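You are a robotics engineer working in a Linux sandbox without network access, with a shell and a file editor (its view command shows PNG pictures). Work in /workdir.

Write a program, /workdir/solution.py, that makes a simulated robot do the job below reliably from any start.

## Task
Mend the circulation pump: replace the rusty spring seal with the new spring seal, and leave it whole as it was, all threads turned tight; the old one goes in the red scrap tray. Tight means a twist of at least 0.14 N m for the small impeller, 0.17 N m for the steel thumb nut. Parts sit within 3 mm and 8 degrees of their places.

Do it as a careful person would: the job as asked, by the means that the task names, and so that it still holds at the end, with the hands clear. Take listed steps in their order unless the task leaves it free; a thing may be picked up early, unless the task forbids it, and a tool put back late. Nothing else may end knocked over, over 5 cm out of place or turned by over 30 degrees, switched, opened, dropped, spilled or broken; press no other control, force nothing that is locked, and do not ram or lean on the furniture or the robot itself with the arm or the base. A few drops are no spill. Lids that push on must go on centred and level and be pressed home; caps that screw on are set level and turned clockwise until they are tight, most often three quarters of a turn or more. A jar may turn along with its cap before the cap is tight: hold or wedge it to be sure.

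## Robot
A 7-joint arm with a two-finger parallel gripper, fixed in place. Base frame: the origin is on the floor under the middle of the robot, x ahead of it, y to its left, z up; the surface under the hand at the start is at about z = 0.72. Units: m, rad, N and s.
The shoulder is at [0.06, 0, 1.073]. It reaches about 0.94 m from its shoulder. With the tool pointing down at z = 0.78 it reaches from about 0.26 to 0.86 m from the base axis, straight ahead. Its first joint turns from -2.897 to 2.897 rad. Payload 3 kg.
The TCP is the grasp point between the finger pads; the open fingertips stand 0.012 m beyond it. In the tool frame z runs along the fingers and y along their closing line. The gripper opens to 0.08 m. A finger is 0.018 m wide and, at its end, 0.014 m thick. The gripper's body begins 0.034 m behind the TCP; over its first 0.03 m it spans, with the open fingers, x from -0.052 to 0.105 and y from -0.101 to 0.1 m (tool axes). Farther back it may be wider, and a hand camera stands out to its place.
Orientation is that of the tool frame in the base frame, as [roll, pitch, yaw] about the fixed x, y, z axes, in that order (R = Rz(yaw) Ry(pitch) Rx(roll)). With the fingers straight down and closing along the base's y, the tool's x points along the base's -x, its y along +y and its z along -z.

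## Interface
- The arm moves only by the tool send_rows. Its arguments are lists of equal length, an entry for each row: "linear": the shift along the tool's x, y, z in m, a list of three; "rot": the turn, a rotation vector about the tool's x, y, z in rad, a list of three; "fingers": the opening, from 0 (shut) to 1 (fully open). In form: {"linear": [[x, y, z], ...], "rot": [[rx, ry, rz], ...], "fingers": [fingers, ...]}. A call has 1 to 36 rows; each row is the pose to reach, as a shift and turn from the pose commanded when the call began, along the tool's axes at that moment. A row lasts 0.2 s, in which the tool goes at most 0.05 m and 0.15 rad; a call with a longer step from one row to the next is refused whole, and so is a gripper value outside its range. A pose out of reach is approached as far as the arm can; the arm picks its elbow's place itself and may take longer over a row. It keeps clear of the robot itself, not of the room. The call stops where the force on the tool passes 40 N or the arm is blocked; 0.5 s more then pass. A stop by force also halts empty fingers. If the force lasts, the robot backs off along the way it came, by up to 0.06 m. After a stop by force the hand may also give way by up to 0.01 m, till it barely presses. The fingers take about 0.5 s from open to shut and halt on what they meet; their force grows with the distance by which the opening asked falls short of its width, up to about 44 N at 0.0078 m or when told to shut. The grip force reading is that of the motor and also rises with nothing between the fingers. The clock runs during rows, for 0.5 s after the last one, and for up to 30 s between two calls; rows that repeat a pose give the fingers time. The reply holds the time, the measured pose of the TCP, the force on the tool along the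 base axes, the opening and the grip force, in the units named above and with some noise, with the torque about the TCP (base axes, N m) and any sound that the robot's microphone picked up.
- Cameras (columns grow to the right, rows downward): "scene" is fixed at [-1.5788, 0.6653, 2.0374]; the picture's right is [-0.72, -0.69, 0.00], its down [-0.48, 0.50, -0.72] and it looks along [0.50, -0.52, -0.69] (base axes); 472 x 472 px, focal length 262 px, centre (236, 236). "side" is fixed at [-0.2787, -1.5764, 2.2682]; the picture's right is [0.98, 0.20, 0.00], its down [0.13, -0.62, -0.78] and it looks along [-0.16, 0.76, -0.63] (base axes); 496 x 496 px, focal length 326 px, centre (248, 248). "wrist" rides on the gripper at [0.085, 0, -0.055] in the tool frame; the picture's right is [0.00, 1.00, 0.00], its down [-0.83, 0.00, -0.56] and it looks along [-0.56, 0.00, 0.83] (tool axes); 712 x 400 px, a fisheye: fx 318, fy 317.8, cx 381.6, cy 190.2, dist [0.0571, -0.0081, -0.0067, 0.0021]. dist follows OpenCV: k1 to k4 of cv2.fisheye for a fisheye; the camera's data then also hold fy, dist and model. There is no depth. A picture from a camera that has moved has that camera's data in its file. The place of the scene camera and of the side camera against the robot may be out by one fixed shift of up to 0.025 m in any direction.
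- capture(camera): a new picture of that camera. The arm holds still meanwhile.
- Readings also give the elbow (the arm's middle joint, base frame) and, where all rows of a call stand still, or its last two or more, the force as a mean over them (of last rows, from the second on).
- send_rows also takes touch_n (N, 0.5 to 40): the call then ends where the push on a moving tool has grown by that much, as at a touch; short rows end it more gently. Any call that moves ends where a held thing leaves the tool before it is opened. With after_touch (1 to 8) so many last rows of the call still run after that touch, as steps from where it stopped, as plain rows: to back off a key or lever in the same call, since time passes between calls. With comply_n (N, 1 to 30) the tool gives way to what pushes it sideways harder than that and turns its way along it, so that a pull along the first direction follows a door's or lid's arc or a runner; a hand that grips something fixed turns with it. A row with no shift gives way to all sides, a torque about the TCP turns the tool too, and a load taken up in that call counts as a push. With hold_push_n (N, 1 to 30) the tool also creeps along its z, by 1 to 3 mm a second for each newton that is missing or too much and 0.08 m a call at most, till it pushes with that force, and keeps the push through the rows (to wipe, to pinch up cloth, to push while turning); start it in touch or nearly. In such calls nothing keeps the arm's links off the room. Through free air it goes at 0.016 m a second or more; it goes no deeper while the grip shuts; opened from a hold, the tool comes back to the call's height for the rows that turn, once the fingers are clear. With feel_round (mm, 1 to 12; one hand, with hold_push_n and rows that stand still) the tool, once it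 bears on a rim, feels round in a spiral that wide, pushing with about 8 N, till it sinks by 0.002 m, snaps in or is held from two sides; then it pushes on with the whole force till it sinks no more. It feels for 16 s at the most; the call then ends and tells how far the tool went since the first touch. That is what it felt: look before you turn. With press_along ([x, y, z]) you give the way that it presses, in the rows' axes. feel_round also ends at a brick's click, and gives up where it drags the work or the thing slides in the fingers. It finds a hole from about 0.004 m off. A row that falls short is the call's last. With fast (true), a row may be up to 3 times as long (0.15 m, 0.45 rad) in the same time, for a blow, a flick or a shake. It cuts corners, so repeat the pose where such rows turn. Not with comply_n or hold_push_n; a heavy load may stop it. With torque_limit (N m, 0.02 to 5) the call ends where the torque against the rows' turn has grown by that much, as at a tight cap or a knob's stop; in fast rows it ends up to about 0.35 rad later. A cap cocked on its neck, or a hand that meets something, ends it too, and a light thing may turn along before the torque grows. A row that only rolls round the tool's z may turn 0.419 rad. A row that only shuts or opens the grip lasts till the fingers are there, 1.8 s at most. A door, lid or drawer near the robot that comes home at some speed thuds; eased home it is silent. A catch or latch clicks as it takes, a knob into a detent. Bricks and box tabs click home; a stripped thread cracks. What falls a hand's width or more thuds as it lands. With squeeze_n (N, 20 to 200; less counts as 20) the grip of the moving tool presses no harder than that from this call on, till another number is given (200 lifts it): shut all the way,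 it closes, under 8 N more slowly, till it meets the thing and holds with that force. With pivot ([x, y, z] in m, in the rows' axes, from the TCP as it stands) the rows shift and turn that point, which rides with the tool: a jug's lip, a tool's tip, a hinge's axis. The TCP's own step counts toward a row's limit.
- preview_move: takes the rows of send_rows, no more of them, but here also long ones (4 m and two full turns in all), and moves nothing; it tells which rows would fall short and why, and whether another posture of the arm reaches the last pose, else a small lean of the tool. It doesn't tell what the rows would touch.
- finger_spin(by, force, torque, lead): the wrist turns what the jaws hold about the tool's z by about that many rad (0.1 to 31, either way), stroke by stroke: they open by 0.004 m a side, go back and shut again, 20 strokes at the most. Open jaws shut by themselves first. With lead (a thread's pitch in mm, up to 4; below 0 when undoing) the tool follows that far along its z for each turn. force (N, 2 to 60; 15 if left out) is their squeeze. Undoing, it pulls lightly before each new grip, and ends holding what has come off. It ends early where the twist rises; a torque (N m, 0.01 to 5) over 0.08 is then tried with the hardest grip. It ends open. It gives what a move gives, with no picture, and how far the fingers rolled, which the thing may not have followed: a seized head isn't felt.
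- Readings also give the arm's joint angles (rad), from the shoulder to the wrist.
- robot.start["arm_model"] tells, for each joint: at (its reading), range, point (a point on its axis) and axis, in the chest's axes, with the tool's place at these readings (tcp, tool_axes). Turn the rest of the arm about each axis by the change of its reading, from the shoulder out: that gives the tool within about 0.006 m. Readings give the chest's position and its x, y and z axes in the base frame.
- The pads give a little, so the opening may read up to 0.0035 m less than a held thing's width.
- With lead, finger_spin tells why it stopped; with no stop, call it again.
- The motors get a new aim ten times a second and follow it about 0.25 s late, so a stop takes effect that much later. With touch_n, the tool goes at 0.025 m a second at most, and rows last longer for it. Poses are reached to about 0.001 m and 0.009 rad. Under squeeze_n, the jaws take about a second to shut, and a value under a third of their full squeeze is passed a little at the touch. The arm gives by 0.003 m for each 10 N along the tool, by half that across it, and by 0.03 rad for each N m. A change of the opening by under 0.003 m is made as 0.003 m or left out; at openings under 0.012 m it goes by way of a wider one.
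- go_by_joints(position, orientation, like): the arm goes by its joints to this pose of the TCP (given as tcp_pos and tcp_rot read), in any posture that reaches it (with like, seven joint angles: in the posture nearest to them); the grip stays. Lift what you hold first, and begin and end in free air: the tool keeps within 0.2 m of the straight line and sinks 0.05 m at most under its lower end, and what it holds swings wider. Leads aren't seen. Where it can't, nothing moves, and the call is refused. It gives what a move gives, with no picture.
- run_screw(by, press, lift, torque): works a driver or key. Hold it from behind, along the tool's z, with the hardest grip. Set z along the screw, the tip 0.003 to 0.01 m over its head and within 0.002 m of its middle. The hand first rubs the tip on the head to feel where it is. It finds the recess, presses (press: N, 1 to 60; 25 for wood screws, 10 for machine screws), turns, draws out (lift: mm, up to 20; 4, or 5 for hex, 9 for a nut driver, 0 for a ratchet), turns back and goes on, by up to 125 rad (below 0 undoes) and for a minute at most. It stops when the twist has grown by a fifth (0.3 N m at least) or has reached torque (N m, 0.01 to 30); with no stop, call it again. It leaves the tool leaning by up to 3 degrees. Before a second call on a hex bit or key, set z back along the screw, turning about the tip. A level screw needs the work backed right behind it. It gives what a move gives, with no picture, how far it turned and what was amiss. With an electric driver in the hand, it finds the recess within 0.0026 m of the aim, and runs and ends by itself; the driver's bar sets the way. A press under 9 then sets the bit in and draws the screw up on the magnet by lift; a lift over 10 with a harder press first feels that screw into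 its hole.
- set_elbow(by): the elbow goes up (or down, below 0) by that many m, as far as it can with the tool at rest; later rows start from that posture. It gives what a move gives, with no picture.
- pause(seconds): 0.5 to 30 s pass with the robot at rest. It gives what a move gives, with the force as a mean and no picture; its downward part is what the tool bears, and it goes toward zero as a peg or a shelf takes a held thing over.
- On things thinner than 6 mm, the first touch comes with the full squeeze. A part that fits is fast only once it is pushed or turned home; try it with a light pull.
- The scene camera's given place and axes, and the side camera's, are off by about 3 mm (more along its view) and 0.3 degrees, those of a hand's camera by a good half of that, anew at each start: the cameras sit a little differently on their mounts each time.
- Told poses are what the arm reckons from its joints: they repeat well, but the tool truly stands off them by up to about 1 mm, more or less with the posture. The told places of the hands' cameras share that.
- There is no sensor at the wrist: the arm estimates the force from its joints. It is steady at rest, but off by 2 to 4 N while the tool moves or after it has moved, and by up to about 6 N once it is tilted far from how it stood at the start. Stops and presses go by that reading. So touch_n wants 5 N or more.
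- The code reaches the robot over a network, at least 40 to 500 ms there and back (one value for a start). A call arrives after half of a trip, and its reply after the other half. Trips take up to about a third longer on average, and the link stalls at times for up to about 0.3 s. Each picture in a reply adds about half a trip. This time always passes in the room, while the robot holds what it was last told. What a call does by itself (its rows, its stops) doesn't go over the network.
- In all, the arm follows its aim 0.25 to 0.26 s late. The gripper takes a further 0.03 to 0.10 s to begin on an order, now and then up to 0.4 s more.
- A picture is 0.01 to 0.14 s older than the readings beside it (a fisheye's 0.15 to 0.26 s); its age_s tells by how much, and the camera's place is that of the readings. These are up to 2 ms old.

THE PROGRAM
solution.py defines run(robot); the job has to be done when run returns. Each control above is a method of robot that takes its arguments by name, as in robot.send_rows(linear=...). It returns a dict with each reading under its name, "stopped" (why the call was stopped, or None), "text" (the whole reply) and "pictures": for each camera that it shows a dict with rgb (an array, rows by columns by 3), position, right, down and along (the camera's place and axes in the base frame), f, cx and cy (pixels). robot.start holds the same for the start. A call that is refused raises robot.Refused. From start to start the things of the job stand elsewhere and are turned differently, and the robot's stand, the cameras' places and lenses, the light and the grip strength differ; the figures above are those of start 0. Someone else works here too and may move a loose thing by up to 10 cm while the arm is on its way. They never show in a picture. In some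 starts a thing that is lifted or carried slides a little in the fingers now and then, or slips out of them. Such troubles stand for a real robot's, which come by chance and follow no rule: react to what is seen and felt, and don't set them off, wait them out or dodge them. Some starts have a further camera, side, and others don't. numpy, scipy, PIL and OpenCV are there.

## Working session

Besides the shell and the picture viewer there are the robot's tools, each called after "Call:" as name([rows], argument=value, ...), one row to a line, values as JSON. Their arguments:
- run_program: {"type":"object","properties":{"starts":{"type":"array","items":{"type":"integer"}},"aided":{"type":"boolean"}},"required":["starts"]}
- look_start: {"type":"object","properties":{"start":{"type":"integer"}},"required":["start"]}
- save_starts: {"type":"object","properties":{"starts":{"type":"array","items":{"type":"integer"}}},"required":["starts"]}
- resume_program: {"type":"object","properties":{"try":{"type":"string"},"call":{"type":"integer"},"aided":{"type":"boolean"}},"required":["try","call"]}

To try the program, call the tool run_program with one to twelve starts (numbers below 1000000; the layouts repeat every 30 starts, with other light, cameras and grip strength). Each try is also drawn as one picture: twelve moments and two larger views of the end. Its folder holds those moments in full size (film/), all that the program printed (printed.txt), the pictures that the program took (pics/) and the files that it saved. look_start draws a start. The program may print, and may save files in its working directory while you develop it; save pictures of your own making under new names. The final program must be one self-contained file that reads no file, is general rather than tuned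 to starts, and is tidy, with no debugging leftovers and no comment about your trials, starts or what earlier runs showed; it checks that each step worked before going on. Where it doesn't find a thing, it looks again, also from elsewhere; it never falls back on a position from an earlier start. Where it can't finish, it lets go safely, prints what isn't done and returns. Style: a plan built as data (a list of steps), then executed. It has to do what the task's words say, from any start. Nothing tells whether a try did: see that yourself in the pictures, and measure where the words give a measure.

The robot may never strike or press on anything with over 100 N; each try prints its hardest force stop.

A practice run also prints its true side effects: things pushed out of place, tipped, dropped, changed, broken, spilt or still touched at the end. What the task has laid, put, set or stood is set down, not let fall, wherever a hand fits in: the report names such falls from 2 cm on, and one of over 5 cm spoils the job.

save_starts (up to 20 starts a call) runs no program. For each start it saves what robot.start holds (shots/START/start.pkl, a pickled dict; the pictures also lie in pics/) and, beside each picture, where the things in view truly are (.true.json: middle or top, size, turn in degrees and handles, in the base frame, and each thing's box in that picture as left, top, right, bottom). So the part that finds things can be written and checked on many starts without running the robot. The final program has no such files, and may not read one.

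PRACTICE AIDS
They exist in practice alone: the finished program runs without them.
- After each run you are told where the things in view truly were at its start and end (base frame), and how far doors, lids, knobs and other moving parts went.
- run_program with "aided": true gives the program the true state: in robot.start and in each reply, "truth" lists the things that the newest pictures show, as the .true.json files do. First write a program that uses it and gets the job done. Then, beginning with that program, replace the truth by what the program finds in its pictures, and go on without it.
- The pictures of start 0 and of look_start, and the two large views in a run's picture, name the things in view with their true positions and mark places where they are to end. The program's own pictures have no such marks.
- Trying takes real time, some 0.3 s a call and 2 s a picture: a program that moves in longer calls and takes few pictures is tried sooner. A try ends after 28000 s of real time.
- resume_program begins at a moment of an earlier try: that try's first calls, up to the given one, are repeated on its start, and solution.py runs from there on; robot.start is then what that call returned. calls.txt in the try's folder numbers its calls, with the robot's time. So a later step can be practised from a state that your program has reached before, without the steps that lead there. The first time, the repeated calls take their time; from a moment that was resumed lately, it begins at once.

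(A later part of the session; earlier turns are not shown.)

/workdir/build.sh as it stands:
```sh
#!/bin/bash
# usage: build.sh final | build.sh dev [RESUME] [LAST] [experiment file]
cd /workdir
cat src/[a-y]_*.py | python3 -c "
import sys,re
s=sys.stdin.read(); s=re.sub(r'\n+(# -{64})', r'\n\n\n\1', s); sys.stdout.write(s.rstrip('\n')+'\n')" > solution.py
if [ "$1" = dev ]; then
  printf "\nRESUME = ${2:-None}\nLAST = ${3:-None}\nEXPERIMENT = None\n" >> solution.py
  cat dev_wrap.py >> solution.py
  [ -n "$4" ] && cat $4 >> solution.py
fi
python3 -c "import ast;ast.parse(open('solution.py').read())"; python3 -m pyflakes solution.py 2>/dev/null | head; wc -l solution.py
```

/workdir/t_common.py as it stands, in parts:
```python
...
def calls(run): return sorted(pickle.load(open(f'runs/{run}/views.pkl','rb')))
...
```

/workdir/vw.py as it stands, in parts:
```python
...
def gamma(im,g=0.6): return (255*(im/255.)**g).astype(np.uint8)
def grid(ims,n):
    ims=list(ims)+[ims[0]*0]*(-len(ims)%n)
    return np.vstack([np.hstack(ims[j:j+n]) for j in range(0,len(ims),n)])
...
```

```bash
cd /workdir; (python3 t50.py 0 > /tmp/w0.txt 2>&1 &  python3 t50.py 1 > /tmp/w1.txt 2>&1 & wait); cat /tmp/w0.txt /tmp/w1.txt
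```

```text
0.0 nut len/over parts/over tray/either/rim gap [149.   9.   3.  13. 106.] min gap 66 78
0.0 housing len/over parts/over tray/either/rim gap [165.  16.   7.  18.  86.] min gap 78 26
0.0 wear ring len/over parts/over tray/either/rim gap [234.  47.  15.  59.  98.] min gap 54 26
0.0 impeller len/over parts/over tray/either/rim gap [284.  97.  42. 122. 100.] min gap 84 26
1.0 nut len/over parts/over tray/either/rim gap [147.   5.   3.   8. 104.] min gap 42 78
1.0 housing len/over parts/over tray/either/rim gap [143.   0.   0.   0.  84.] min gap 78 26
1.0 wear ring len/over parts/over tray/either/rim gap [240.  33.  16.  49. 100.] min gap 54 26
1.0 impeller len/over parts/over tray/either/rim gap [250.  55.  31.  83. 104.] min gap 84 26
```

```bash
cd /workdir; ./build.sh final; awk 'length>120' solution.py | wc -l; grep -nE "print\(|open\(|pickle|truth|RESUME|imwrite|start [0-9]|trial" solution.py; diff final_052.py solution.py; cp solution.py final_053.py; cp -r src src_053; ls runs | tail -5
```

```text
1549 solution.py
0
85:    def footprint(self):
1508:                print(f"{step}: {setback}")
1547:            print("Not done:", "; ".join(map(str, PLAN[index:])))
1549:    print("The pump is mended, and the rusty seal is in the scrap tray.")
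375c375
<     plate = ring_mean(seen * ramp(blue, 0.2, 0.45), 0.04, 0.09, cell)
---
>     plate = ring_mean(seen * ramp(blue, 0.17, 0.4), 0.04, 0.09, cell)
379c379
<     drum *= 1 - ring_mean(black * seen, 0.075, 0.1, cell)
---
>     drum *= (1 - ring_mean(black * seen, 0.075, 0.1, cell)) * (ring_mean(seen, 0, 0.04, cell) > 0.3)
384c384
<     near = np.indices((9, 9)).reshape(2, -1).T - 4
---
>     near = np.indices((17, 17)).reshape(2, -1).T - 8
386c386
<     for peak in peaks(drum, 15, 4):
---
>     for peak in peaks(drum, 15, 12):
052_start148
052_start149
052_start150
052_start151
053_start146
```

Call:
run_program(starts=[152,153,154,155,156,157,158,159,160,161,162,163])

```text
start 152: the program ran to its end; ended at 1316 s after 539 calls; force stops 0; side effects: none; picture: runs/054_start152/film.png
truly, at the start (base frame, m): new spring seal middle [0.537, 0.525, 0.728], turned 135.0 degrees; small pump housing middle [0.623, 0.454, 0.828], turned -45.0 degrees; steel thumb nut middle [0.667, 0.497, 0.847], turned -45.0 degrees; steel thumb nut middle [0.569, 0.466, 0.847], turned -45.0 degrees; steel thumb nut middle [0.636, 0.399, 0.847], turned -45.0 degrees; red scrap tray top [0.353, 0.661, 0.724], turned -158.0 degrees
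truly, at the end (base frame, m): wear ring middle [0.625, 0.456, 0.832], turned 137.0 degrees; small pump housing middle [0.624, 0.454, 0.828], turned -45.0 degrees; small impeller middle [0.626, 0.456, 0.823], turned 24.0 degrees; steel thumb nut middle [0.667, 0.497, 0.847], turned -165.0 degrees; steel thumb nut middle [0.569, 0.466, 0.847], turned -81.0 degrees; steel thumb nut middle [0.636, 0.399, 0.847], turned 142.0 degrees; rusty spring seal middle [0.353, 0.662, 0.732], turned -15.0 degrees; red scrap tray top [0.353, 0.662, 0.724], turned -159.0 degrees; pump leaflet middle [0.722, 0.702, 0.853], turned -45.0 degrees; red scrap tray middle [0.353, 0.662, 0.735], turned -159.0 degrees
The pump is mended, and the rusty seal is in the scrap tray.

start 153: the program ran to its end; ended at 1230 s after 534 calls; force stops 0; side effects: none; picture: runs/054_start153/film.png
truly, at the start (base frame, m): new spring seal middle [0.538, 0.588, 0.728], turned -74.0 degrees; small pump housing middle [0.588, 0.418, 0.828], turned -45.0 degrees; steel thumb nut middle [0.632, 0.462, 0.847], turned -45.0 degrees; steel thumb nut middle [0.533, 0.431, 0.847], turned -45.0 degrees; steel thumb nut middle [0.601, 0.363, 0.847], turned -45.0 degrees; red scrap tray top [0.317, 0.677, 0.724], turned -77.0 degrees
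truly, at the end (base frame, m): wear ring middle [0.591, 0.421, 0.832], turned -82.0 degrees; small pump housing middle [0.588, 0.419, 0.828], turned -45.0 degrees; small impeller middle [0.591, 0.421, 0.823], turned -10.0 degrees; steel thumb nut middle [0.632, 0.462, 0.847], turned 118.0 degrees; steel thumb nut middle [0.533, 0.431, 0.847], turned -74.0 degrees; steel thumb nut middle [0.601, 0.363, 0.847], turned 123.0 degrees; rusty spring seal middle [0.318, 0.677, 0.732], turned -45.0 degrees; red scrap tray top [0.317, 0.678, 0.724], turned -77.0 degrees; pump leaflet middle [0.668, 0.689, 0.853], turned -36.0 degrees; red scrap tray middle [0.317, 0.678, 0.735], turned -77.0 degrees
The pump is mended, and the rusty seal is in the scrap tray.

start 154: the program ran to its end; ended at 1417 s after 661 calls; force stops 0; side effects: none; picture: runs/054_start154/film.png
truly, at the start (base frame, m): new spring seal middle [0.423, 0.546, 0.728], turned -180.0 degrees; small pump housing middle [0.588, 0.418, 0.828], turned -45.0 degrees; steel thumb nut middle [0.631, 0.462, 0.847], turned -45.0 degrees; steel thumb nut middle [0.533, 0.431, 0.847], turned -45.0 degrees; steel thumb nut middle [0.601, 0.364, 0.847], turned -45.0 degrees; red scrap tray top [0.452, 0.67, 0.724], turned -8.0 degrees
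truly, at the end (base frame, m): wear ring middle [0.591, 0.421, 0.832], turned 130.0 degrees; small pump housing middle [0.588, 0.419, 0.828], turned -45.0 degrees; small impeller middle [0.59, 0.421, 0.823], turned 70.0 degrees; steel thumb nut middle [0.631, 0.462, 0.847], turned 143.0 degrees; steel thumb nut middle [0.533, 0.431, 0.847], turned -164.0 degrees; steel thumb nut middle [0.601, 0.364, 0.847], turned 146.0 degrees; rusty spring seal middle [0.452, 0.67, 0.732], turned -45.0 degrees; red scrap tray top [0.452, 0.67, 0.724], turned -8.0 degrees; red scrap tray middle [0.452, 0.67, 0.735], turned -8.0 degrees; pump leaflet middle [0.636, 0.761, 0.853], turned -45.0 degrees
take off housing: the part has left the fingers
put on impeller: a loose part cannot be gripped
The pump is mended, and the rusty seal is in the scrap tray.

start 155: the program ran to its end; ended at 1222 s after 605 calls; force stops 0; side effects: none; picture: runs/054_start155/film.png
truly, at the start (base frame, m): new spring seal middle [0.513, 0.387, 0.728], turned -92.0 degrees; small pump housing middle [0.623, 0.241, 0.828], turned -45.0 degrees; steel thumb nut middle [0.667, 0.285, 0.847], turned -45.0 degrees; red scrap tray top [0.409, 0.496, 0.724], turned 94.0 degrees; red scrap tray middle [0.409, 0.496, 0.735], turned 94.0 degrees
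truly, at the end (base frame, m): wear ring middle [0.626, 0.244, 0.832], turned -106.0 degrees; small pump housing middle [0.624, 0.242, 0.828], turned -45.0 degrees; small impeller middle [0.626, 0.244, 0.823], turned -14.0 degrees; steel thumb nut middle [0.667, 0.285, 0.847], turned -48.0 degrees; steel thumb nut middle [0.569, 0.254, 0.847], turned -68.0 degrees; steel thumb nut middle [0.636, 0.187, 0.847], turned 137.0 degrees; rusty spring seal middle [0.409, 0.496, 0.732], turned -45.0 degrees; red scrap tray top [0.409, 0.496, 0.724], turned 94.0 degrees; pump leaflet middle [0.641, 0.608, 0.853], turned -47.0 degrees; red scrap tray middle [0.409, 0.496, 0.735], turned 94.0 degrees
put on wear ring: a loose part cannot be gripped
The pump is mended, and the rusty seal is in the scrap tray.

start 156: the program ran to its end; ended at 1156 s after 535 calls; force stops 0; side effects: none; picture: runs/054_start156/film.png
truly, at the start (base frame, m): new spring seal middle [0.338, 0.415, 0.728], turned 102.0 degrees; small pump housing middle [0.553, 0.312, 0.828], turned -45.0 degrees; steel thumb nut middle [0.596, 0.356, 0.847], turned -45.0 degrees; steel thumb nut middle [0.498, 0.325, 0.847], turned -45.0 degrees; steel thumb nut middle [0.565, 0.257, 0.847], turned -45.0 degrees; red scrap tray top [0.468, 0.492, 0.724], turned 118.0 degrees; red scrap tray middle [0.468, 0.492, 0.735], turned 118.0 degrees
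truly, at the end (base frame, m): wear ring middle [0.555, 0.315, 0.832], turned 133.0 degrees; small pump housing middle [0.553, 0.312, 0.828], turned -45.0 degrees; small impeller middle [0.555, 0.315, 0.823], turned -1.0 degrees; steel thumb nut middle [0.596, 0.356, 0.847], turned 131.0 degrees; steel thumb nut middle [0.498, 0.325, 0.847], turned -44.0 degrees; steel thumb nut middle [0.565, 0.257, 0.847], turned 150.0 degrees; rusty spring seal middle [0.469, 0.493, 0.732], turned -45.0 degrees; red scrap tray top [0.468, 0.492, 0.724], turned 118.0 degrees; red scrap tray middle [0.468, 0.492, 0.735], turned 118.0 degrees; pump leaflet middle [0.631, 0.631, 0.853], turned -46.0 degrees
The pump is mended, and the rusty seal is in the scrap tray.

start 157: the program ran to its end; ended at 1146 s after 554 calls; force stops 0; side effects: none; picture: runs/054_start157/film.png
truly, at the start (base frame, m): new spring seal middle [0.623, 0.509, 0.728], turned -28.0 degrees; small pump housing middle [0.623, 0.312, 0.828], turned -45.0 degrees; steel thumb nut middle [0.667, 0.356, 0.847], turned -45.0 degrees; steel thumb nut middle [0.569, 0.325, 0.847], turned -45.0 degrees; steel thumb nut middle [0.636, 0.258, 0.847], turned -45.0 degrees; red scrap tray top [0.482, 0.412, 0.724], turned -15.0 degrees; red scrap tray middle [0.482, 0.412, 0.735], turned -15.0 degrees
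truly, at the end (base frame, m): wear ring middle [0.626, 0.315, 0.832], turned 141.0 degrees; small pump housing middle [0.623, 0.313, 0.828], turned -45.0 degrees; small impeller middle [0.626, 0.315, 0.823], turned 2.0 degrees; steel thumb nut middle [0.667, 0.356, 0.847], turned 133.0 degrees; steel thumb nut middle [0.569, 0.325, 0.847], turned -46.0 degrees; steel thumb nut middle [0.636, 0.258, 0.847], turned 108.0 degrees; rusty spring seal middle [0.482, 0.413, 0.732], turned -45.0 degrees; red scrap tray top [0.482, 0.412, 0.724], turned -15.0 degrees; red scrap tray middle [0.482, 0.412, 0.735], turned -15.0 degrees; pump leaflet middle [0.684, 0.644, 0.853], turned -43.0 degrees
The pump is mended, and the rusty seal is in the scrap tray.

start 158: the program ran to its end; ended at 1453 s after 656 calls; force stops 0; side effects: none; picture: runs/054_start158/film.png
truly, at the start (base frame, m): new spring seal middle [0.518, 0.608, 0.728], turned 128.0 degrees; small pump housing middle [0.588, 0.418, 0.828], turned -45.0 degrees; steel thumb nut middle [0.632, 0.462, 0.847], turned -45.0 degrees; steel thumb nut middle [0.533, 0.431, 0.847], turned -45.0 degrees; steel thumb nut middle [0.601, 0.363, 0.847], turned -45.0 degrees; red scrap tray top [0.412, 0.527, 0.724], turned 101.0 degrees; red scrap tray middle [0.412, 0.527, 0.735], turned 101.0 degrees
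truly, at the end (base frame, m): wear ring middle [0.591, 0.421, 0.832], turned -39.0 degrees; small pump housing middle [0.588, 0.419, 0.828], turned -45.0 degrees; small impeller middle [0.591, 0.421, 0.823], turned 8.0 degrees; steel thumb nut middle [0.632, 0.462, 0.847], turned 144.0 degrees; steel thumb nut middle [0.533, 0.431, 0.847], turned -81.0 degrees; steel thumb nut middle [0.601, 0.363, 0.847], turned 147.0 degrees; rusty spring seal middle [0.412, 0.529, 0.732], turned -45.0 degrees; red scrap tray top [0.412, 0.527, 0.724], turned 101.0 degrees; red scrap tray middle [0.412, 0.527, 0.735], turned 101.0 degrees; pump leaflet middle [0.663, 0.692, 0.853], turned -35.0 degrees
The pump is mended, and the rusty seal is in the scrap tray.

start 159: the program ran to its end; ended at 1138 s after 541 calls; force stops 0; side effects: none; picture: runs/054_start159/film.png
truly, at the start (base frame, m): new spring seal middle [0.502, 0.605, 0.728], turned 160.0 degrees; small pump housing middle [0.588, 0.418, 0.828], turned -45.0 degrees; steel thumb nut middle [0.631, 0.462, 0.847], turned -45.0 degrees; steel thumb nut middle [0.533, 0.431, 0.847], turned -45.0 degrees; steel thumb nut middle [0.601, 0.364, 0.847], turned -45.0 degrees; red scrap tray top [0.391, 0.675, 0.724], turned 88.0 degrees
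truly, at the end (base frame, m): wear ring middle [0.59, 0.421, 0.832], turned 153.0 degrees; small pump housing middle [0.589, 0.419, 0.828], turned -45.0 degrees; small impeller middle [0.59, 0.421, 0.823], turned 12.0 degrees; steel thumb nut middle [0.631, 0.462, 0.847], turned 138.0 degrees; steel thumb nut middle [0.533, 0.431, 0.847], turned -96.0 degrees; steel thumb nut middle [0.601, 0.364, 0.847], turned 116.0 degrees; rusty spring seal middle [0.391, 0.676, 0.732], turned -60.0 degrees; red scrap tray top [0.391, 0.676, 0.724], turned 88.0 degrees; red scrap tray middle [0.391, 0.676, 0.735], turned 88.0 degrees; pump leaflet middle [0.571, 0.796, 0.853], turned -45.0 degrees
The pump is mended, and the rusty seal is in the scrap tray.

start 160: the program ran to its end; ended at 1326 s after 541 calls; force stops 0; side effects: none; picture: runs/054_start160/film.png
truly, at the start (base frame, m): new spring seal middle [0.367, 0.522, 0.728], turned 87.0 degrees; small pump housing middle [0.482, 0.383, 0.828], turned -45.0 degrees; small impeller middle [0.484, 0.385, 0.823], turned -45.0 degrees; steel thumb nut middle [0.525, 0.426, 0.847], turned -45.0 degrees; steel thumb nut middle [0.427, 0.395, 0.847], turned -45.0 degrees; steel thumb nut middle [0.494, 0.328, 0.847], turned -45.0 degrees; red scrap tray top [0.261, 0.668, 0.724], turned -170.0 degrees
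truly, at the end (base frame, m): new spring seal middle [0.485, 0.386, 0.799], turned 88.0 degrees; wear ring middle [0.484, 0.386, 0.832], turned 119.0 degrees; small pump housing middle [0.482, 0.383, 0.828], turned -45.0 degrees; small impeller middle [0.484, 0.385, 0.823], turned 31.0 degrees; steel thumb nut middle [0.525, 0.426, 0.847], turned 124.0 degrees; steel thumb nut middle [0.427, 0.395, 0.847], turned -70.0 degrees; steel thumb nut middle [0.494, 0.328, 0.847], turned 127.0 degrees; rusty spring seal middle [0.261, 0.669, 0.732], turned -15.0 degrees; red scrap tray top [0.261, 0.669, 0.724], turned -170.0 degrees; pump leaflet middle [0.522, 0.715, 0.853], turned -51.0 degrees; red scrap tray middle [0.261, 0.669, 0.735], turned -170.0 degrees
The pump is mended, and the rusty seal is in the scrap tray.

start 161: the program ran to its end; ended at 1104 s after 543 calls; force stops 0; side effects: none; picture: runs/054_start161/film.png
truly, at the start (base frame, m): new spring seal middle [0.368, 0.42, 0.728], turned -12.0 degrees; small pump housing middle [0.553, 0.383, 0.828], turned -45.0 degrees; small impeller middle [0.555, 0.385, 0.823], turned -45.0 degrees; steel thumb nut middle [0.596, 0.426, 0.847], turned -45.0 degrees; steel thumb nut middle [0.498, 0.395, 0.847], turned -45.0 degrees; steel thumb nut middle [0.565, 0.328, 0.847], turned -45.0 degrees; red scrap tray top [0.393, 0.615, 0.724], turned -40.0 degrees; red scrap tray middle [0.393, 0.615, 0.735], turned -40.0 degrees
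truly, at the end (base frame, m): wear ring middle [0.556, 0.385, 0.832], turned 130.0 degrees; small pump housing middle [0.553, 0.383, 0.828], turned -45.0 degrees; small impeller middle [0.555, 0.385, 0.823], turned 8.0 degrees; steel thumb nut middle [0.596, 0.426, 0.847], turned 129.0 degrees; steel thumb nut middle [0.498, 0.395, 0.847], turned -81.0 degrees; steel thumb nut middle [0.565, 0.328, 0.847], turned 141.0 degrees; rusty spring seal middle [0.394, 0.615, 0.732], turned -45.0 degrees; red scrap tray top [0.394, 0.616, 0.724], turned -40.0 degrees; pump leaflet middle [0.618, 0.701, 0.853], turned -45.0 degrees; red scrap tray middle [0.394, 0.616, 0.735], turned -40.0 degrees
The pump is mended, and the rusty seal is in the scrap tray.

start 162: the program ran to its end; ended at 1071 s after 540 calls; force stops 0; side effects: none; picture: runs/054_start162/film.png
truly, at the start (base frame, m): new spring seal middle [0.609, 0.498, 0.728], turned 111.0 degrees; small pump housing middle [0.623, 0.312, 0.828], turned -45.0 degrees; steel thumb nut middle [0.569, 0.325, 0.847], turned -45.0 degrees; steel thumb nut middle [0.636, 0.257, 0.847], turned -45.0 degrees; red scrap tray top [0.476, 0.579, 0.724], turned 8.0 degrees
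truly, at the end (base frame, m): wear ring middle [0.626, 0.314, 0.832], turned 140.0 degrees; small pump housing middle [0.624, 0.312, 0.828], turned -45.0 degrees; small impeller middle [0.626, 0.315, 0.823], turned -106.0 degrees; steel thumb nut middle [0.667, 0.356, 0.847], turned 136.0 degrees; steel thumb nut middle [0.569, 0.325, 0.847], turned -84.0 degrees; steel thumb nut middle [0.636, 0.257, 0.847], turned 143.0 degrees; rusty spring seal middle [0.476, 0.58, 0.732], turned -30.0 degrees; red scrap tray top [0.477, 0.58, 0.724], turned 8.0 degrees; red scrap tray middle [0.477, 0.58, 0.735], turned 8.0 degrees; pump leaflet middle [0.649, 0.682, 0.853], turned -44.0 degrees
The pump is mended, and the rusty seal is in the scrap tray.

start 163: the program ran to its end; ended at 1052 s after 531 calls; force stops 0; side effects: none; picture: runs/054_start163/film.png
truly, at the start (base frame, m): new spring seal middle [0.606, 0.527, 0.728], turned 62.0 degrees; small pump housing middle [0.623, 0.383, 0.828], turned -45.0 degrees; steel thumb nut middle [0.667, 0.426, 0.847], turned -45.0 degrees; steel thumb nut middle [0.569, 0.395, 0.847], turned -45.0 degrees; steel thumb nut middle [0.636, 0.328, 0.847], turned -45.0 degrees; red scrap tray top [0.482, 0.621, 0.724], turned -90.0 degrees
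truly, at the end (base frame, m): wear ring middle [0.626, 0.385, 0.832], turned 134.0 degrees; small pump housing middle [0.624, 0.384, 0.828], turned -45.0 degrees; small impeller middle [0.626, 0.385, 0.823], turned 25.0 degrees; steel thumb nut middle [0.667, 0.426, 0.847], turned 137.0 degrees; steel thumb nut middle [0.569, 0.395, 0.847], turned -83.0 degrees; steel thumb nut middle [0.636, 0.328, 0.847], turned 129.0 degrees; rusty spring seal middle [0.484, 0.62, 0.732], turned -60.0 degrees; red scrap tray top [0.483, 0.621, 0.724], turned -90.0 degrees; red scrap tray middle [0.483, 0.621, 0.735], turned -90.0 degrees; pump leaflet middle [0.653, 0.757, 0.853], turned -45.0 degrees
The pump is mended, and the rusty seal is in the scrap tray.
```

```bash
cd /workdir; cat summ2.py | head -60; ls runs/054_start154 | head -30; ls runs/054_start154/pics | wc -l; cat lg.sh sl.sh vw.py
```

```text
import json, numpy as np, pickle, glob
from vw import *
for s in range(30):
    T=[]
    for f in glob.glob(f'shots/{s}/pics/*.true.json')+glob.glob(f'shots/{s}/*.true.json'):
        d=json.load(open(f)); T+= d if isinstance(d,list) else d['things']
    C,y,u,v=pump_truth(T)
    g=lambda n:([t for t in T if n in t['name'] and 'centre' in t]+[dict(centre=[np.nan]*3,yaw=0)])[0]
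    uv=lambda t:np.round([(np.array(t['centre'])-C)@u,(np.array(t['centre'])-C)@v],3)
    L=g('leaflet'); st=pickle.load(open(f'shots/{s}/start.pkl','rb'))
    print(s,np.round(C[:2],3),round(np.degrees(y)),'seal',uv(g('new')),'tray',uv(g('tray')),round(g('tray')['yaw']-np.degrees(y)+90),'leaf',uv(L),round(L['yaw']-np.degrees(y)+90),'tcp',np.round(st['tcp_pos'],2))
print(L); print(g('tray'))
calls.txt
film
film.png
pics
printed.txt
solution.py
156
#!/bin/bash
sed -e 's/time_s: //; s/tcp_pos: //; s/tcp_rot: //; s/wrist_force/F/; s/ft_torque/T/; s/mean force/mF/; s/width/w/; s/grip_force/g/; s/ ; joints allow[^]]*]//; s/ ; joint angles[^]]*]//; s/, /,/g' $1/log.txt
#!/bin/bash
# summary of a run's log
grep -E "====|< (survey|note_hold|recheck_hold|feel_top|offer|search)|!!|HEARD|feel_round|torque_limit|tilt -|tilt [1-9][0-9]" runs/$1/log.txt | grep -v "==== [0-9]* park" | sed -E 's/ +/ /g; s/stopped in //; s/the force on the tool changed.*/touch/; s/the torque grew.*/torque/' | cut -c1-${2:-200}
import numpy as np, cv2, pickle
def load(p): return pickle.load(open(p,'rb'))
def project(pic,P):
    P=np.asarray(P,float); d=P-np.asarray(pic['position'])
    x=d@np.asarray(pic['right']); y=d@np.asarray(pic['down']); z=d@np.asarray(pic['along'])
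    r=np.hypot(x,y)+1e-12; th=np.arctan2(r,z); k=pic['dist']; t2=th*th
    td=th*(1+t2*(k[0]+t2*(k[1]+t2*(k[2]+t2*k[3]))))
    return np.stack([pic['cx']+pic['f']*td*x/r, pic['cy']+pic['fy']*td*y/r],-1)
def plane(pic,o,u,v,w,h,res,interp=cv2.INTER_CUBIC):
    "picture resampled on a plane: o centre, u right, v down"
    a=(np.arange(int(w/res))+.5)*res-w/2; b=(np.arange(int(h/res))+.5)*res-h/2
    P=np.asarray(o)+a[None,:,None]*np.asarray(u)+b[:,None,None]*np.asarray(v)
    q=project(pic,P).astype(np.float32)
    return cv2.remap(np.ascontiguousarray(pic['rgb'][:,:,::-1]),q[...,0],q[...,1],interp)
def gamma(im,g=0.6): return (255*(im/255.)**g).astype(np.uint8)
def grid(ims,n):
    ims=list(ims)+[ims[0]*0]*(-len(ims)%n)
    return np.vstack([np.hstack(ims[j:j+n]) for j in range(0,len(ims),n)])
def overlay(pic,circles,centre,half=100,scale=3,g=0.6,flip=True):
    "circles: (x,y,z,r,colour); crop about the 3-d point centre"
    c=project(pic,centre); x0,y0=int(c[0])-half,int(c[1])-half
    im=cv2.copyMakeBorder(np.ascontiguousarray(pic['rgb'][:,:,::-1]),400,400,400,400,0)[y0+400:y0+400+2*half,x0+400:x0+400+2*half]
    im=gamma(cv2.resize(im,None,fx=scale,fy=scale,interpolation=cv2.INTER_CUBIC),g)
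    for x,y,z,r,col in circles:
        t=np.linspace(0,2*np.pi,48,endpoint=False)
        q=project(pic,np.c_[x+r*np.cos(t),y+r*np.sin(t),z+0*t])
        for u,v in (q-[x0,y0]+.5)*scale-.5: cv2.circle(im,(int(round(u*8)),int(round(v*8))),8,col,-1,cv2.LINE_AA,3)
    return im[::-1,::-1].copy() if flip else im
def pump_truth(truth):
    h = [t for t in truth if 'housing' in t['name']][0]
    y = np.radians(h['yaw'] + 90); u = np.array([np.cos(y), np.sin(y), 0]); v = np.array([-u[1], u[0], 0])
    C = np.array([*h['centre'][:2], 0]) + u*0.0035
    return C, y, u, v
def crop(pic,y0=0,y1=300,x0=180,x1=480,s=2,g=.7):
    return gamma(cv2.resize(pic['rgb'][::-1,::-1,::-1][y0:y1,x0:x1],None,fx=s,fy=s,interpolation=cv2.INTER_CUBIC),g)
```

View /workdir/runs/054_start154/film.png

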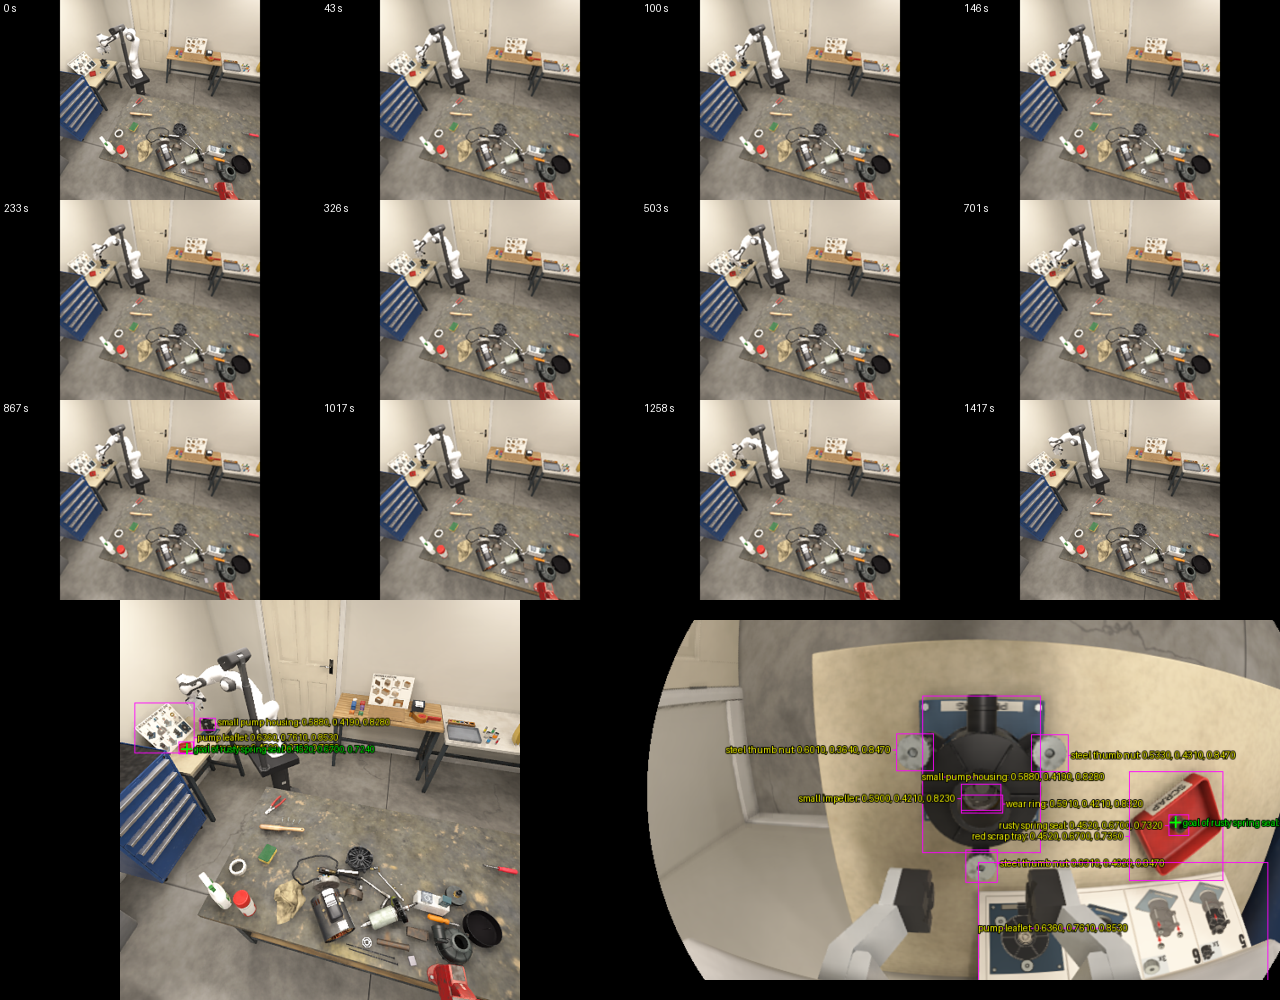

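```bash
cd /workdir; ls runs/054_start154/pics | head -8; head -5 runs/054_start154/calls.txt | cut -c1-300; grep -n capture runs/054_start154/calls.txt | cut -c1-100 | awk '{printf "%s | ", $0} END {print ""}'; cat t_common.py; cat dev_wrap.py
```

```text
000_scene.json
000_scene.png
000_side.json
000_side.png
000_wrist.json
000_wrist.png
001_wrist.json
001_wrist.png
1 0.1 s capture
2 2.8 s send_rows
3 2.9 s capture
4 5.5 s send_rows
5 5.5 s capture
1:1 0.1 s capture | 3:3 2.9 s capture | 5:5 5.5 s capture | 7:7 9.1 s capture | 9:9 12.7 s capture | 11:11 16.3 s capture | 48:48 106.0 s capture | 54:54 115.5 s capture | 88:88 198.5 s capture | 94:94 208.0 s capture | 128:128 299.2 s capture | 134:134 308.9 s capture | 158:158 349.5 s capture | 164:164 358.4 s capture | 175:175 374.8 s capture | 181:181 384.7 s capture | 205:205 437.5 s capture | 209:209 442.1 s capture | 215:215 451.4 s capture | 227:227 475.0 s capture | 233:233 485.5 s capture | 236:236 488.6 s capture | 240:240 498.6 s capture | 243:243 506.8 s capture | 245:245 520.1 s capture | 247:247 534.5 s capture | 249:249 550.4 s capture | 251:251 565.0 s capture | 253:253 582.6 s capture | 255:255 599.0 s capture | 258:258 615.6 s capture | 263:263 623.5 s capture | 267:267 629.3 s capture | 282:282 655.0 s capture | 287:287 663.3 s capture | 291:291 669.9 s capture | 296:296 677.6 s capture | 301:301 687.2 s capture | 306:306 695.2 s capture | 308:308 699.2 s capture | 310:310 701.2 s capture | 315:315 709.4 s capture | 319:319 716.8 s capture | 324:324 724.7 s capture | 328:328 733.1 s capture | 330:330 735.3 s capture | 335:335 743.1 s capture | 337:337 745.7 s capture | 342:342 753.4 s capture | 346:346 760.2 s capture | 351:351 768.3 s capture | 355:355 772.4 s capture | 361:361 782.3 s capture | 363:363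 785.4 s capture | 368:368 793.4 s capture | 373:373 803.5 s capture | 416:416 896.0 s capture | 421:421 904.4 s capture | 426:426 914.0 s capture | 441:441 934.5 s capture | 446:446 942.5 s capture | 449:449 946.7 s capture | 464:464 971.0 s capture | 466:466 984.4 s capture | 469:469 1000.2 s capture | 474:474 1010.3 s capture | 478:478 1018.3 s capture | 512:512 1107.9 s capture | 517:517 1116.0 s capture | 521:521 1121.4 s capture | 557:557 1212.6 s capture | 562:562 1220.5 s capture | 565:565 1225.7 s capture | 659:659 1414.0 s capture | 661:661 1417.0 s capture | 
import glob, pickle, numpy as np, cv2, time
import vw
src=''.join(open(f).read() for f in sorted(glob.glob('src/[a-y]_*.py')))
exec(compile(src,'main','exec'),globals())
def mk(p, mount=np.zeros(6)):
    if isinstance(p,str): p=vw.load(p)
    v=View(p,np.array(p['tcp_pos']),Rotation.from_euler('xyz',p['tcp_rot']).as_matrix(),p.get('width',0.08),np.array(mount)); v.truth=p.get('truth'); return v
def draw(v,shape,pose,half=60,scale=4,g=0.6,txt=''):
    pts,_,_=outline(v,shape,np.array(pose,float)); c=v.pixels(np.array(pose[:3])+UP*max(d.top for d in shape)/2); x0,y0=int(c[0])-half,int(c[1])-half
    x0=int(np.clip(x0,-390,700)); y0=int(np.clip(y0,-390,390))
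    im=cv2.copyMakeBorder(np.ascontiguousarray(v.picture['rgb'][:,:,::-1]),400,400,400,400,0)[y0+400:y0+400+2*half,x0+400:x0+400+2*half]
    im=vw.gamma(cv2.resize(im,(int(2*half*scale),)*2,interpolation=cv2.INTER_CUBIC),g)
    for a,b in (v.pixels(pts)-[x0,y0]+.5)*scale-.5: cv2.circle(im,(int(round(a*8)),int(round(b*8))),7,(0,0,255),-1,cv2.LINE_AA,3)
    im=im[::-1,::-1].copy(); cv2.putText(im,txt,(4,16),0,.5,(255,0,255),2); return im

def lv(run, n, mount=None):
    "the view taken at call n of a run"
    d=pickle.load(open(f'runs/{run}/views.pkl','rb'))[n]
    pic=dict(d['cam']); pic['rgb']=cv2.imread(f'runs/{run}/pics/{n+1:03d}_wrist.png' if False else sorted(glob.glob(f'runs/{run}/pics/*_wrist.png'))[1+sorted(pickle.load(open(f'runs/{run}/views.pkl','rb'))).index(n)])[:,:,::-1]
    v=View(pic,d['tcp'],d['axes'],d['width'],d['mount'] if mount is None else mount); v.truth=d['truth']; return v
def calls(run): return sorted(pickle.load(open(f'runs/{run}/views.pkl','rb')))
def show(v,s=1,g=.8): return vw.gamma(cv2.resize(np.ascontiguousarray(v.picture['rgb'][::-1,::-1,::-1]),None,fx=s,fy=s),g)
def state(r,index=None):
    st=pickle.load(open(f'runs/{r}/states.pkl','rb')); s=st[max(st) if index is None else index]
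    m=Mechanic.__new__(Mechanic); m.mount,m.hold,m.shunned=s["mount"],None,[]; m.arm=Arm.__new__(Arm); vars(m.arm).update(s['arm'])
    b=m.bench=Bench.__new__(Bench); vars(b).update(st[1]['bench']); b.tray=s['bench']['tray']
    b.flat=b.CORNER+b.CELL*np.stack([*np.indices(b.SIZE),np.zeros(b.SIZE)],-1); b.cells=placed(b.pump,b.flat)
    m.parts={n:Part(KINDS[n],**p) for n,p in s['parts'].items()}; b.parts=list(m.parts.values())
    return m

import json
def jv(path, width=0.08, mount=np.zeros(6)):
    "a view from a saved picture and its camera file"
    pic=json.load(open(path.replace('.png','.json'))); pic['rgb']=cv2.imread(path)[:,:,::-1]
    T=np.array([pic[k] for k in('right','down','along')],float)
    C=np.array([[0,1,0],[-0.83,0,-0.56],[-0.56,0,0.83]]); C/=np.linalg.norm(C,axis=1,keepdims=True)
    axes=T.T@C; tcp=np.array(pic['position'])-axes@[0.085,0,-0.055]
    v=View(pic,tcp,axes,width,np.array(mount)); v.truth=None; return v


# ================================================================ development only
import pickle as _pickle, functools as _ft, time as _time, traceback as _tb, os as _os
_LOG = open("log.txt", "w")
_S = dict(n=0, t=0.0, depth=0, truth=None, m=None, views={})
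def _log(s):
    _LOG.write(f"{_S['n']:4d} {_S['t']:6.1f} " + "  " * _S["depth"] + s + "\n"); _LOG.flush()
def _mm(a): return str(np.round(np.asarray(a, float) * 1000, 1).tolist()).replace(" ", "")
def _name(part):
    return next((k for k, v in _S["m"].parts.items() if v is part), "?")
_TN = {"nut": "nut", "housing": "housing", "wear ring": "wear", "impeller": "impeller", "rusty seal": "rusty", "new seal": "new"}
def _true(part, near):
    if not _S["truth"] or near is None: return ""
    key = next(v for k, v in _TN.items() if k in _name(part))
    c = [t for t in _S["truth"] if key in t["name"] and "centre" in t]
    if not c: return " (no truth)"
    t = min(c, key=lambda t: np.linalg.norm(np.array(t["centre"][:2]) - near[:2]))
    p = np.array([*t["centre"][:2], t["foot_top_z"][0]]); y = ""
    if key == "housing":
        p += 0.0035 * heading(np.radians(t["yaw"] + 90)); y = f" dyaw {np.degrees(wrap(near[3] - np.radians(t['yaw'] + 90))):.1f}"
    return f" est-true {_mm(near[:3] - p)} tilt {t['tilt']} yaw {t['yaw']}{y}"
DROP = dict(per_m=0.0, most=0, rng=None, only=None)
def _maybe_drop(name, kw):
    m = _S["m"]
    if name != "send_rows" or not DROP["most"] or m is None or not m.hold or not m.arm.load or m.hold.part.fitted: return False
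    if DROP["only"] and not any(k in _name(m.hold.part) for k in DROP["only"]): return False
    if DROP["rng"] is None: DROP["rng"] = np.random.default_rng(int(m.bench.pump[0] * 1e7) % 100000 + DROP.get("seed", 0))
    steps = np.linalg.norm(np.diff(np.vstack([[0, 0, 0], kw["linear"]]), axis=0), axis=1)
    hit = np.flatnonzero(DROP["rng"].random(len(steps)) < DROP["per_m"] * steps)
    if not len(hit): return False
    k = hit[0]; DROP["most"] -= 1
    for key in ("linear", "rot", "fingers"): kw[key] = list(kw[key][:k + 3])
    kw["fingers"][min(k + 1, len(kw["fingers"]) - 1):] = [(m.arm.load + 0.008) / 0.08] * (len(kw["fingers"]) - min(k + 1, len(kw["fingers"]) - 1))
    at = m.arm.aim + m.arm.aim_axes @ np.array(kw["linear"][k]); _S["drop"] = local(m.bench.pump, at + m.arm.aim_axes @ m.hold.offset)
    _log(f"DROP {_name(m.hold.part)} at {_mm(_S['drop'])}"); return True
class _Proxy:
    def __init__(s, r): s._r = r; s.start = r.start; s.Refused = r.Refused
    def __getattr__(s, name):
        def call(**kw):
            cut = _maybe_drop(name, kw)
            try: rep = getattr(s._r, name)(**kw)
            except s.Refused as e:
                _S["n"] += 1; _log(f"!! REFUSED {name} {e}"); raise
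            _S["n"] += 1
            if cut and not rep["stopped"]: rep = dict(rep, stopped="DROP: the held thing left the tool")
            if name == "capture":
                _S["truth"] = rep.get("truth"); a = _S["m"].arm
                _S["views"][_S["n"]] = dict(tcp=a.tcp, axes=a.axes, width=a.width, mount=_S["m"].mount, truth=rep.get("truth"), cam={k: v for k, v in rep["pictures"]["wrist"].items() if k != "rgb"})
                _pickle.dump(_S["views"], open("views.pkl", "wb")); _log("picture")
            else:
                _S["t"] = rep["time_s"]; o = {k: v for k, v in kw.items() if k not in ("linear", "rot", "fingers")}
                extra = [l for l in rep["text"].split("\n") if "reach" in l or "felt" in l or "feel" in l]
                _log(f". {len(kw.get('linear', []))}r d{_mm(kw['linear'][-1]) if 'linear' in kw else ''} rz{kw['rot'][-1][2] if 'rot' in kw else 0:.2f} f{kw['fingers'][-1] * 80 if 'fingers' in kw else 0:.0f} {o or ''} -> {_mm(rep['tcp_pos'])} w{rep['width'] * 1000:.1f} g{rep['grip_force']:.0f} F{np.round(rep['wrist_force']).astype(int).tolist()} Tz{rep['ft_torque'][2]:.2f} J7 {rep['joint angles'][6] + .785:.2f}"
                     + (f" STOP {rep['stopped'][:70]}" if rep["stopped"] else "") + (f" HEARD {rep['heard']}" if rep.get("heard") else "") + (f" {extra}" if extra and not rep["stopped"] or "feel_round" in kw else ""))
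            return rep
        return call
def _wrap(cls, name):
    f = getattr(cls, name)
    @_ft.wraps(f)
    def g(self, *a, **k):
        part = next((x for x in a if isinstance(x, Part)), None) or (getattr(self, "hold", None) and self.hold.part)
        _log(f"> {name} {_name(part) if part else ''}"); _S["depth"] += 1
        try: r = f(self, *a, **k)
        except Exception as e:
            _S["depth"] -= 1; _log(f"!! {name}: {type(e).__name__} {e}"); raise
        _S["depth"] -= 1; m = _S["m"]; s = ""
        if name == "choose_hand": s = f"uv {_mm(local(m.bench.pump, r[0]))} yaw {np.degrees(wrap(r[2] - m.bench.pump[3])):.0f} tilt {np.degrees(r[3]):.0f}"
        elif name in ("note_hold", "recheck_hold"): s = f"{r} offset {_mm(m.hold.offset)} seen {_mm(m.hold.seen) if m.hold.seen is not None else None} turn {np.degrees(wrap(m.hold.turn)):.1f}" + _true(part, m.held_pose())
        elif name == "plan_drag": s = f"aside {_mm(r[0] - part.pose[:3])} way {_mm(r[2])}"
        elif name == "feel_top": s = f"{r * 1000:.1f} mm"
        elif name == "review": s = "; ".join(f"{_name(p)} {_mm(local(m.bench.pump, p.pose[:3]))}{np.degrees(p.pose[3:]).round() if tipped(p.pose) else ''}" + _true(p, p.pose) for p in r)
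        elif name == "search": s = _mm(local(m.bench.pump, part.pose[:3])) + str(np.degrees(part.pose[3:]).round()) + _true(part, part.pose)
        elif name == "offer": s = f"{r} h {_mm(m.held_pose()[:3] - part.home[:3])}"
        elif name == "survey":
            s = f"pump {_mm(m.bench.pump[:3])} {np.degrees(m.bench.pump[3]):.1f} mount {_mm(m.mount)} span {_mm(m.bench.span)} tray {_mm(local(m.bench.pump, m.bench.tray[:3]))} seal {_mm(local(m.bench.pump, m.parts['new seal'].pose[:3]))} housing spot {_mm(local(m.bench.pump, m.parts['housing'].spot))}"
        elif r is not None and not isinstance(r, tuple): s = str(r)
        if s: _log(f"< {name} {s}")
        return r
    setattr(cls, name, g)
_steps = [(s.skill.__name__, s.part) for s in PLAN]
for _n in ("survey find_pump search search_tray choose_hand note_hold recheck_hold note_slip pick_up pick_out plan_drag drag_out draw_in set_down feel_top unscrew offer "
           "take_off park scrap put_on run_down resists tighten withdraw").split(): _wrap(Mechanic, _n)
_wrap(Bench, "review")
PLAN = [Step(getattr(Mechanic, n), p) for n, p in _steps]
_KN = {k: v for k, v in globals().items() if isinstance(v, Kind)}
def _save(m, index):
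    if m.bench is None or m.hold: return
    b = {k: v for k, v in vars(m.bench).items() if k not in ("parts", "flat", "cells", "backdrop", "rim_gap")}
    b["backdrop"], b["rim_gap"] = np.float32(m.bench.backdrop), np.float32(m.bench.rim_gap)
    st = dict(index=index, call=_S["n"], mount=m.mount, arm={k: v for k, v in vars(m.arm).items() if k != "robot"}, bench=b if index <= 1 else {"tray": m.bench.tray},
              parts={n: dict(home=p.home, pose=p.pose, fitted=p.fitted, fallen=p.fallen, spot=p.spot) for n, p in m.parts.items()})
    _S.setdefault("states", {})[index] = _pickle.loads(_pickle.dumps(st)); _pickle.dump(_S["states"], open("states.pkl", "wb"))
def _load(robot, folder, index):
    states = _pickle.load(open(f"/workdir/runs/{folder}/states.pkl", "rb")); st = states[index]
    m = Mechanic.__new__(Mechanic); m.robot, m.mount, m.hold, m.shunned = robot, st["mount"], None, []
    m.arm = Arm.__new__(Arm); vars(m.arm).update(st["arm"], robot=robot)
    b = m.bench = Bench.__new__(Bench); vars(b).update(states[1]["bench"]); b.tray = st["bench"]["tray"]
    b.flat = b.CORNER + b.CELL * np.stack([*np.indices(b.SIZE), np.zeros(b.SIZE)], -1); b.cells = placed(b.pump, b.flat)
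    m.parts = {n: Part(KINDS[n], **p) for n, p in st["parts"].items()}; b.parts = list(m.parts.values())
    m.view = type("V", (), dict(tcp=np.zeros(3)))
    _S["n"] = st["call"]; _S["states"] = {k: v for k, v in states.items() if k <= index}
    return m
def run(robot):
    robot = _Proxy(robot); first = RESUME[1] if RESUME else 0
    m = _S["m"] = _load(robot, *RESUME) if RESUME else Mechanic(robot)
    try:
        if EXPERIMENT: return EXPERIMENT(m)
        for index, step in list(enumerate(PLAN))[first:LAST]:
            _log(f"==== {index} {step}"); _save(m, index)
            if not m.perform(step):
                [m.perform(s) for s in RETREAT]; print("Not done from", index, step); return
        _save(m, index + 1); print(f"done, {_S['t']:.0f} s, cpu {_time.process_time():.0f}")
    except Exception:
        print(_tb.format_exc()[-1500:])
```

```bash
cd /workdir; cat > sheet.py <<'E'
import sys,re,cv2,json,numpy as np,vw
run,a,b=sys.argv[1],int(sys.argv[2]),int(sys.argv[3]); s=float(sys.argv[4]) if len(sys.argv)>4 else .5
caps=[int(l.split()[0]) for l in open(f'runs/{run}/calls.txt') if 'capture' in l]
import glob
files=sorted(glob.glob(f'runs/{run}/pics/*_wrist.png'))[1:]
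ims=[]
for c,f in zip(caps,files):
    if a<=c<=b:
        im=cv2.resize(cv2.imread(f)[::-1,::-1],None,fx=s,fy=s,interpolation=cv2.INTER_AREA); im=vw.gamma(im,.85).copy()
        cv2.putText(im,f'{c} {f[-13:-10]}',(4,14),0,.5,(255,0,255),2); ims.append(im)
cv2.imwrite('v/sheet.png',vw.grid(ims,max(1,int(round(2/s))))); print(len(ims),len(caps),len(files))
E
python3 sheet.py 054_start154 282 373
```

```text
23 75 75
```

View /workdir/v/sheet.png

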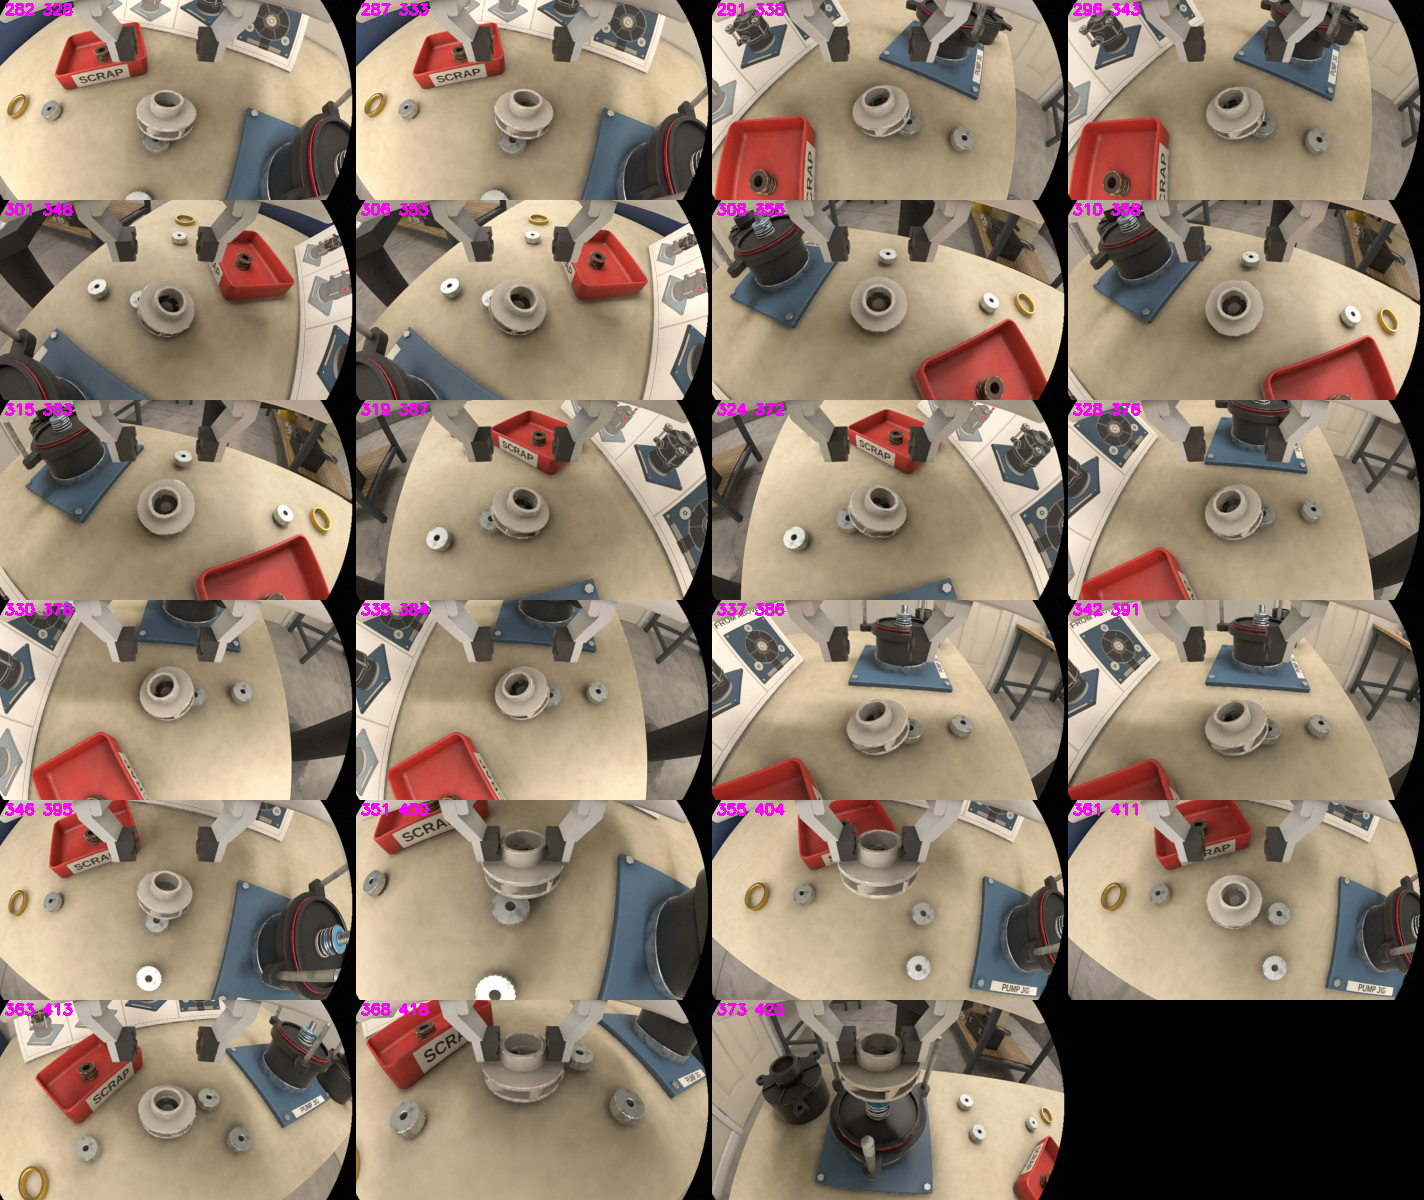

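```bash
cd /workdir; python3 sheet.py 054_start154 40 267; sed -n 195,245p runs/054_start154/calls.txt | awk '{printf "%s | ", $0} END {print ""}'
```

```text
27 75 75
195 421.0 s send_rows | 196 422.0 s send_rows | 197 423.4 s send_rows | 198 426.4 s send_rows | 199 429.8 s send_rows | 200 430.6 s send_rows | 201 432.6 s send_rows | 202 434.0 s send_rows | 203 436.2 s send_rows | 204 437.4 s send_rows | 205 437.5 s capture | 206 439.6 s send_rows | 207 441.0 s send_rows | 208 442.0 s send_rows | 209 442.1 s capture | 210 444.0 s send_rows | 211 446.8 s send_rows | 212 449.1 s send_rows | 213 450.1 s send_rows | 214 451.3 s send_rows | 215 451.4 s capture | 216 453.5 s send_rows | 217 457.3 s send_rows | 218 460.9 s send_rows | 219 462.1 s send_rows | 220 463.1 s send_rows | 221 464.9 s send_rows | 222 466.4 s send_rows | 223 469.0 s send_rows | 224 470.3 s send_rows | 225 473.7 s send_rows | 226 474.9 s send_rows | 227 475.0 s capture | 228 476.8 s send_rows | 229 479.6 s send_rows | 230 483.2 s send_rows | 231 484.2 s send_rows | 232 485.4 s send_rows | 233 485.5 s capture | 234 487.1 s send_rows | 235 488.4 s send_rows | 236 488.6 s capture | 237 493.8 s send_rows | 238 497.4 s send_rows | 239 498.4 s send_rows | 240 498.6 s capture | 241 503.1 s send_rows | 242 506.7 s send_rows | 243 506.8 s capture | 244 520.0 s send_rows | 245 520.1 s capture | 
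```

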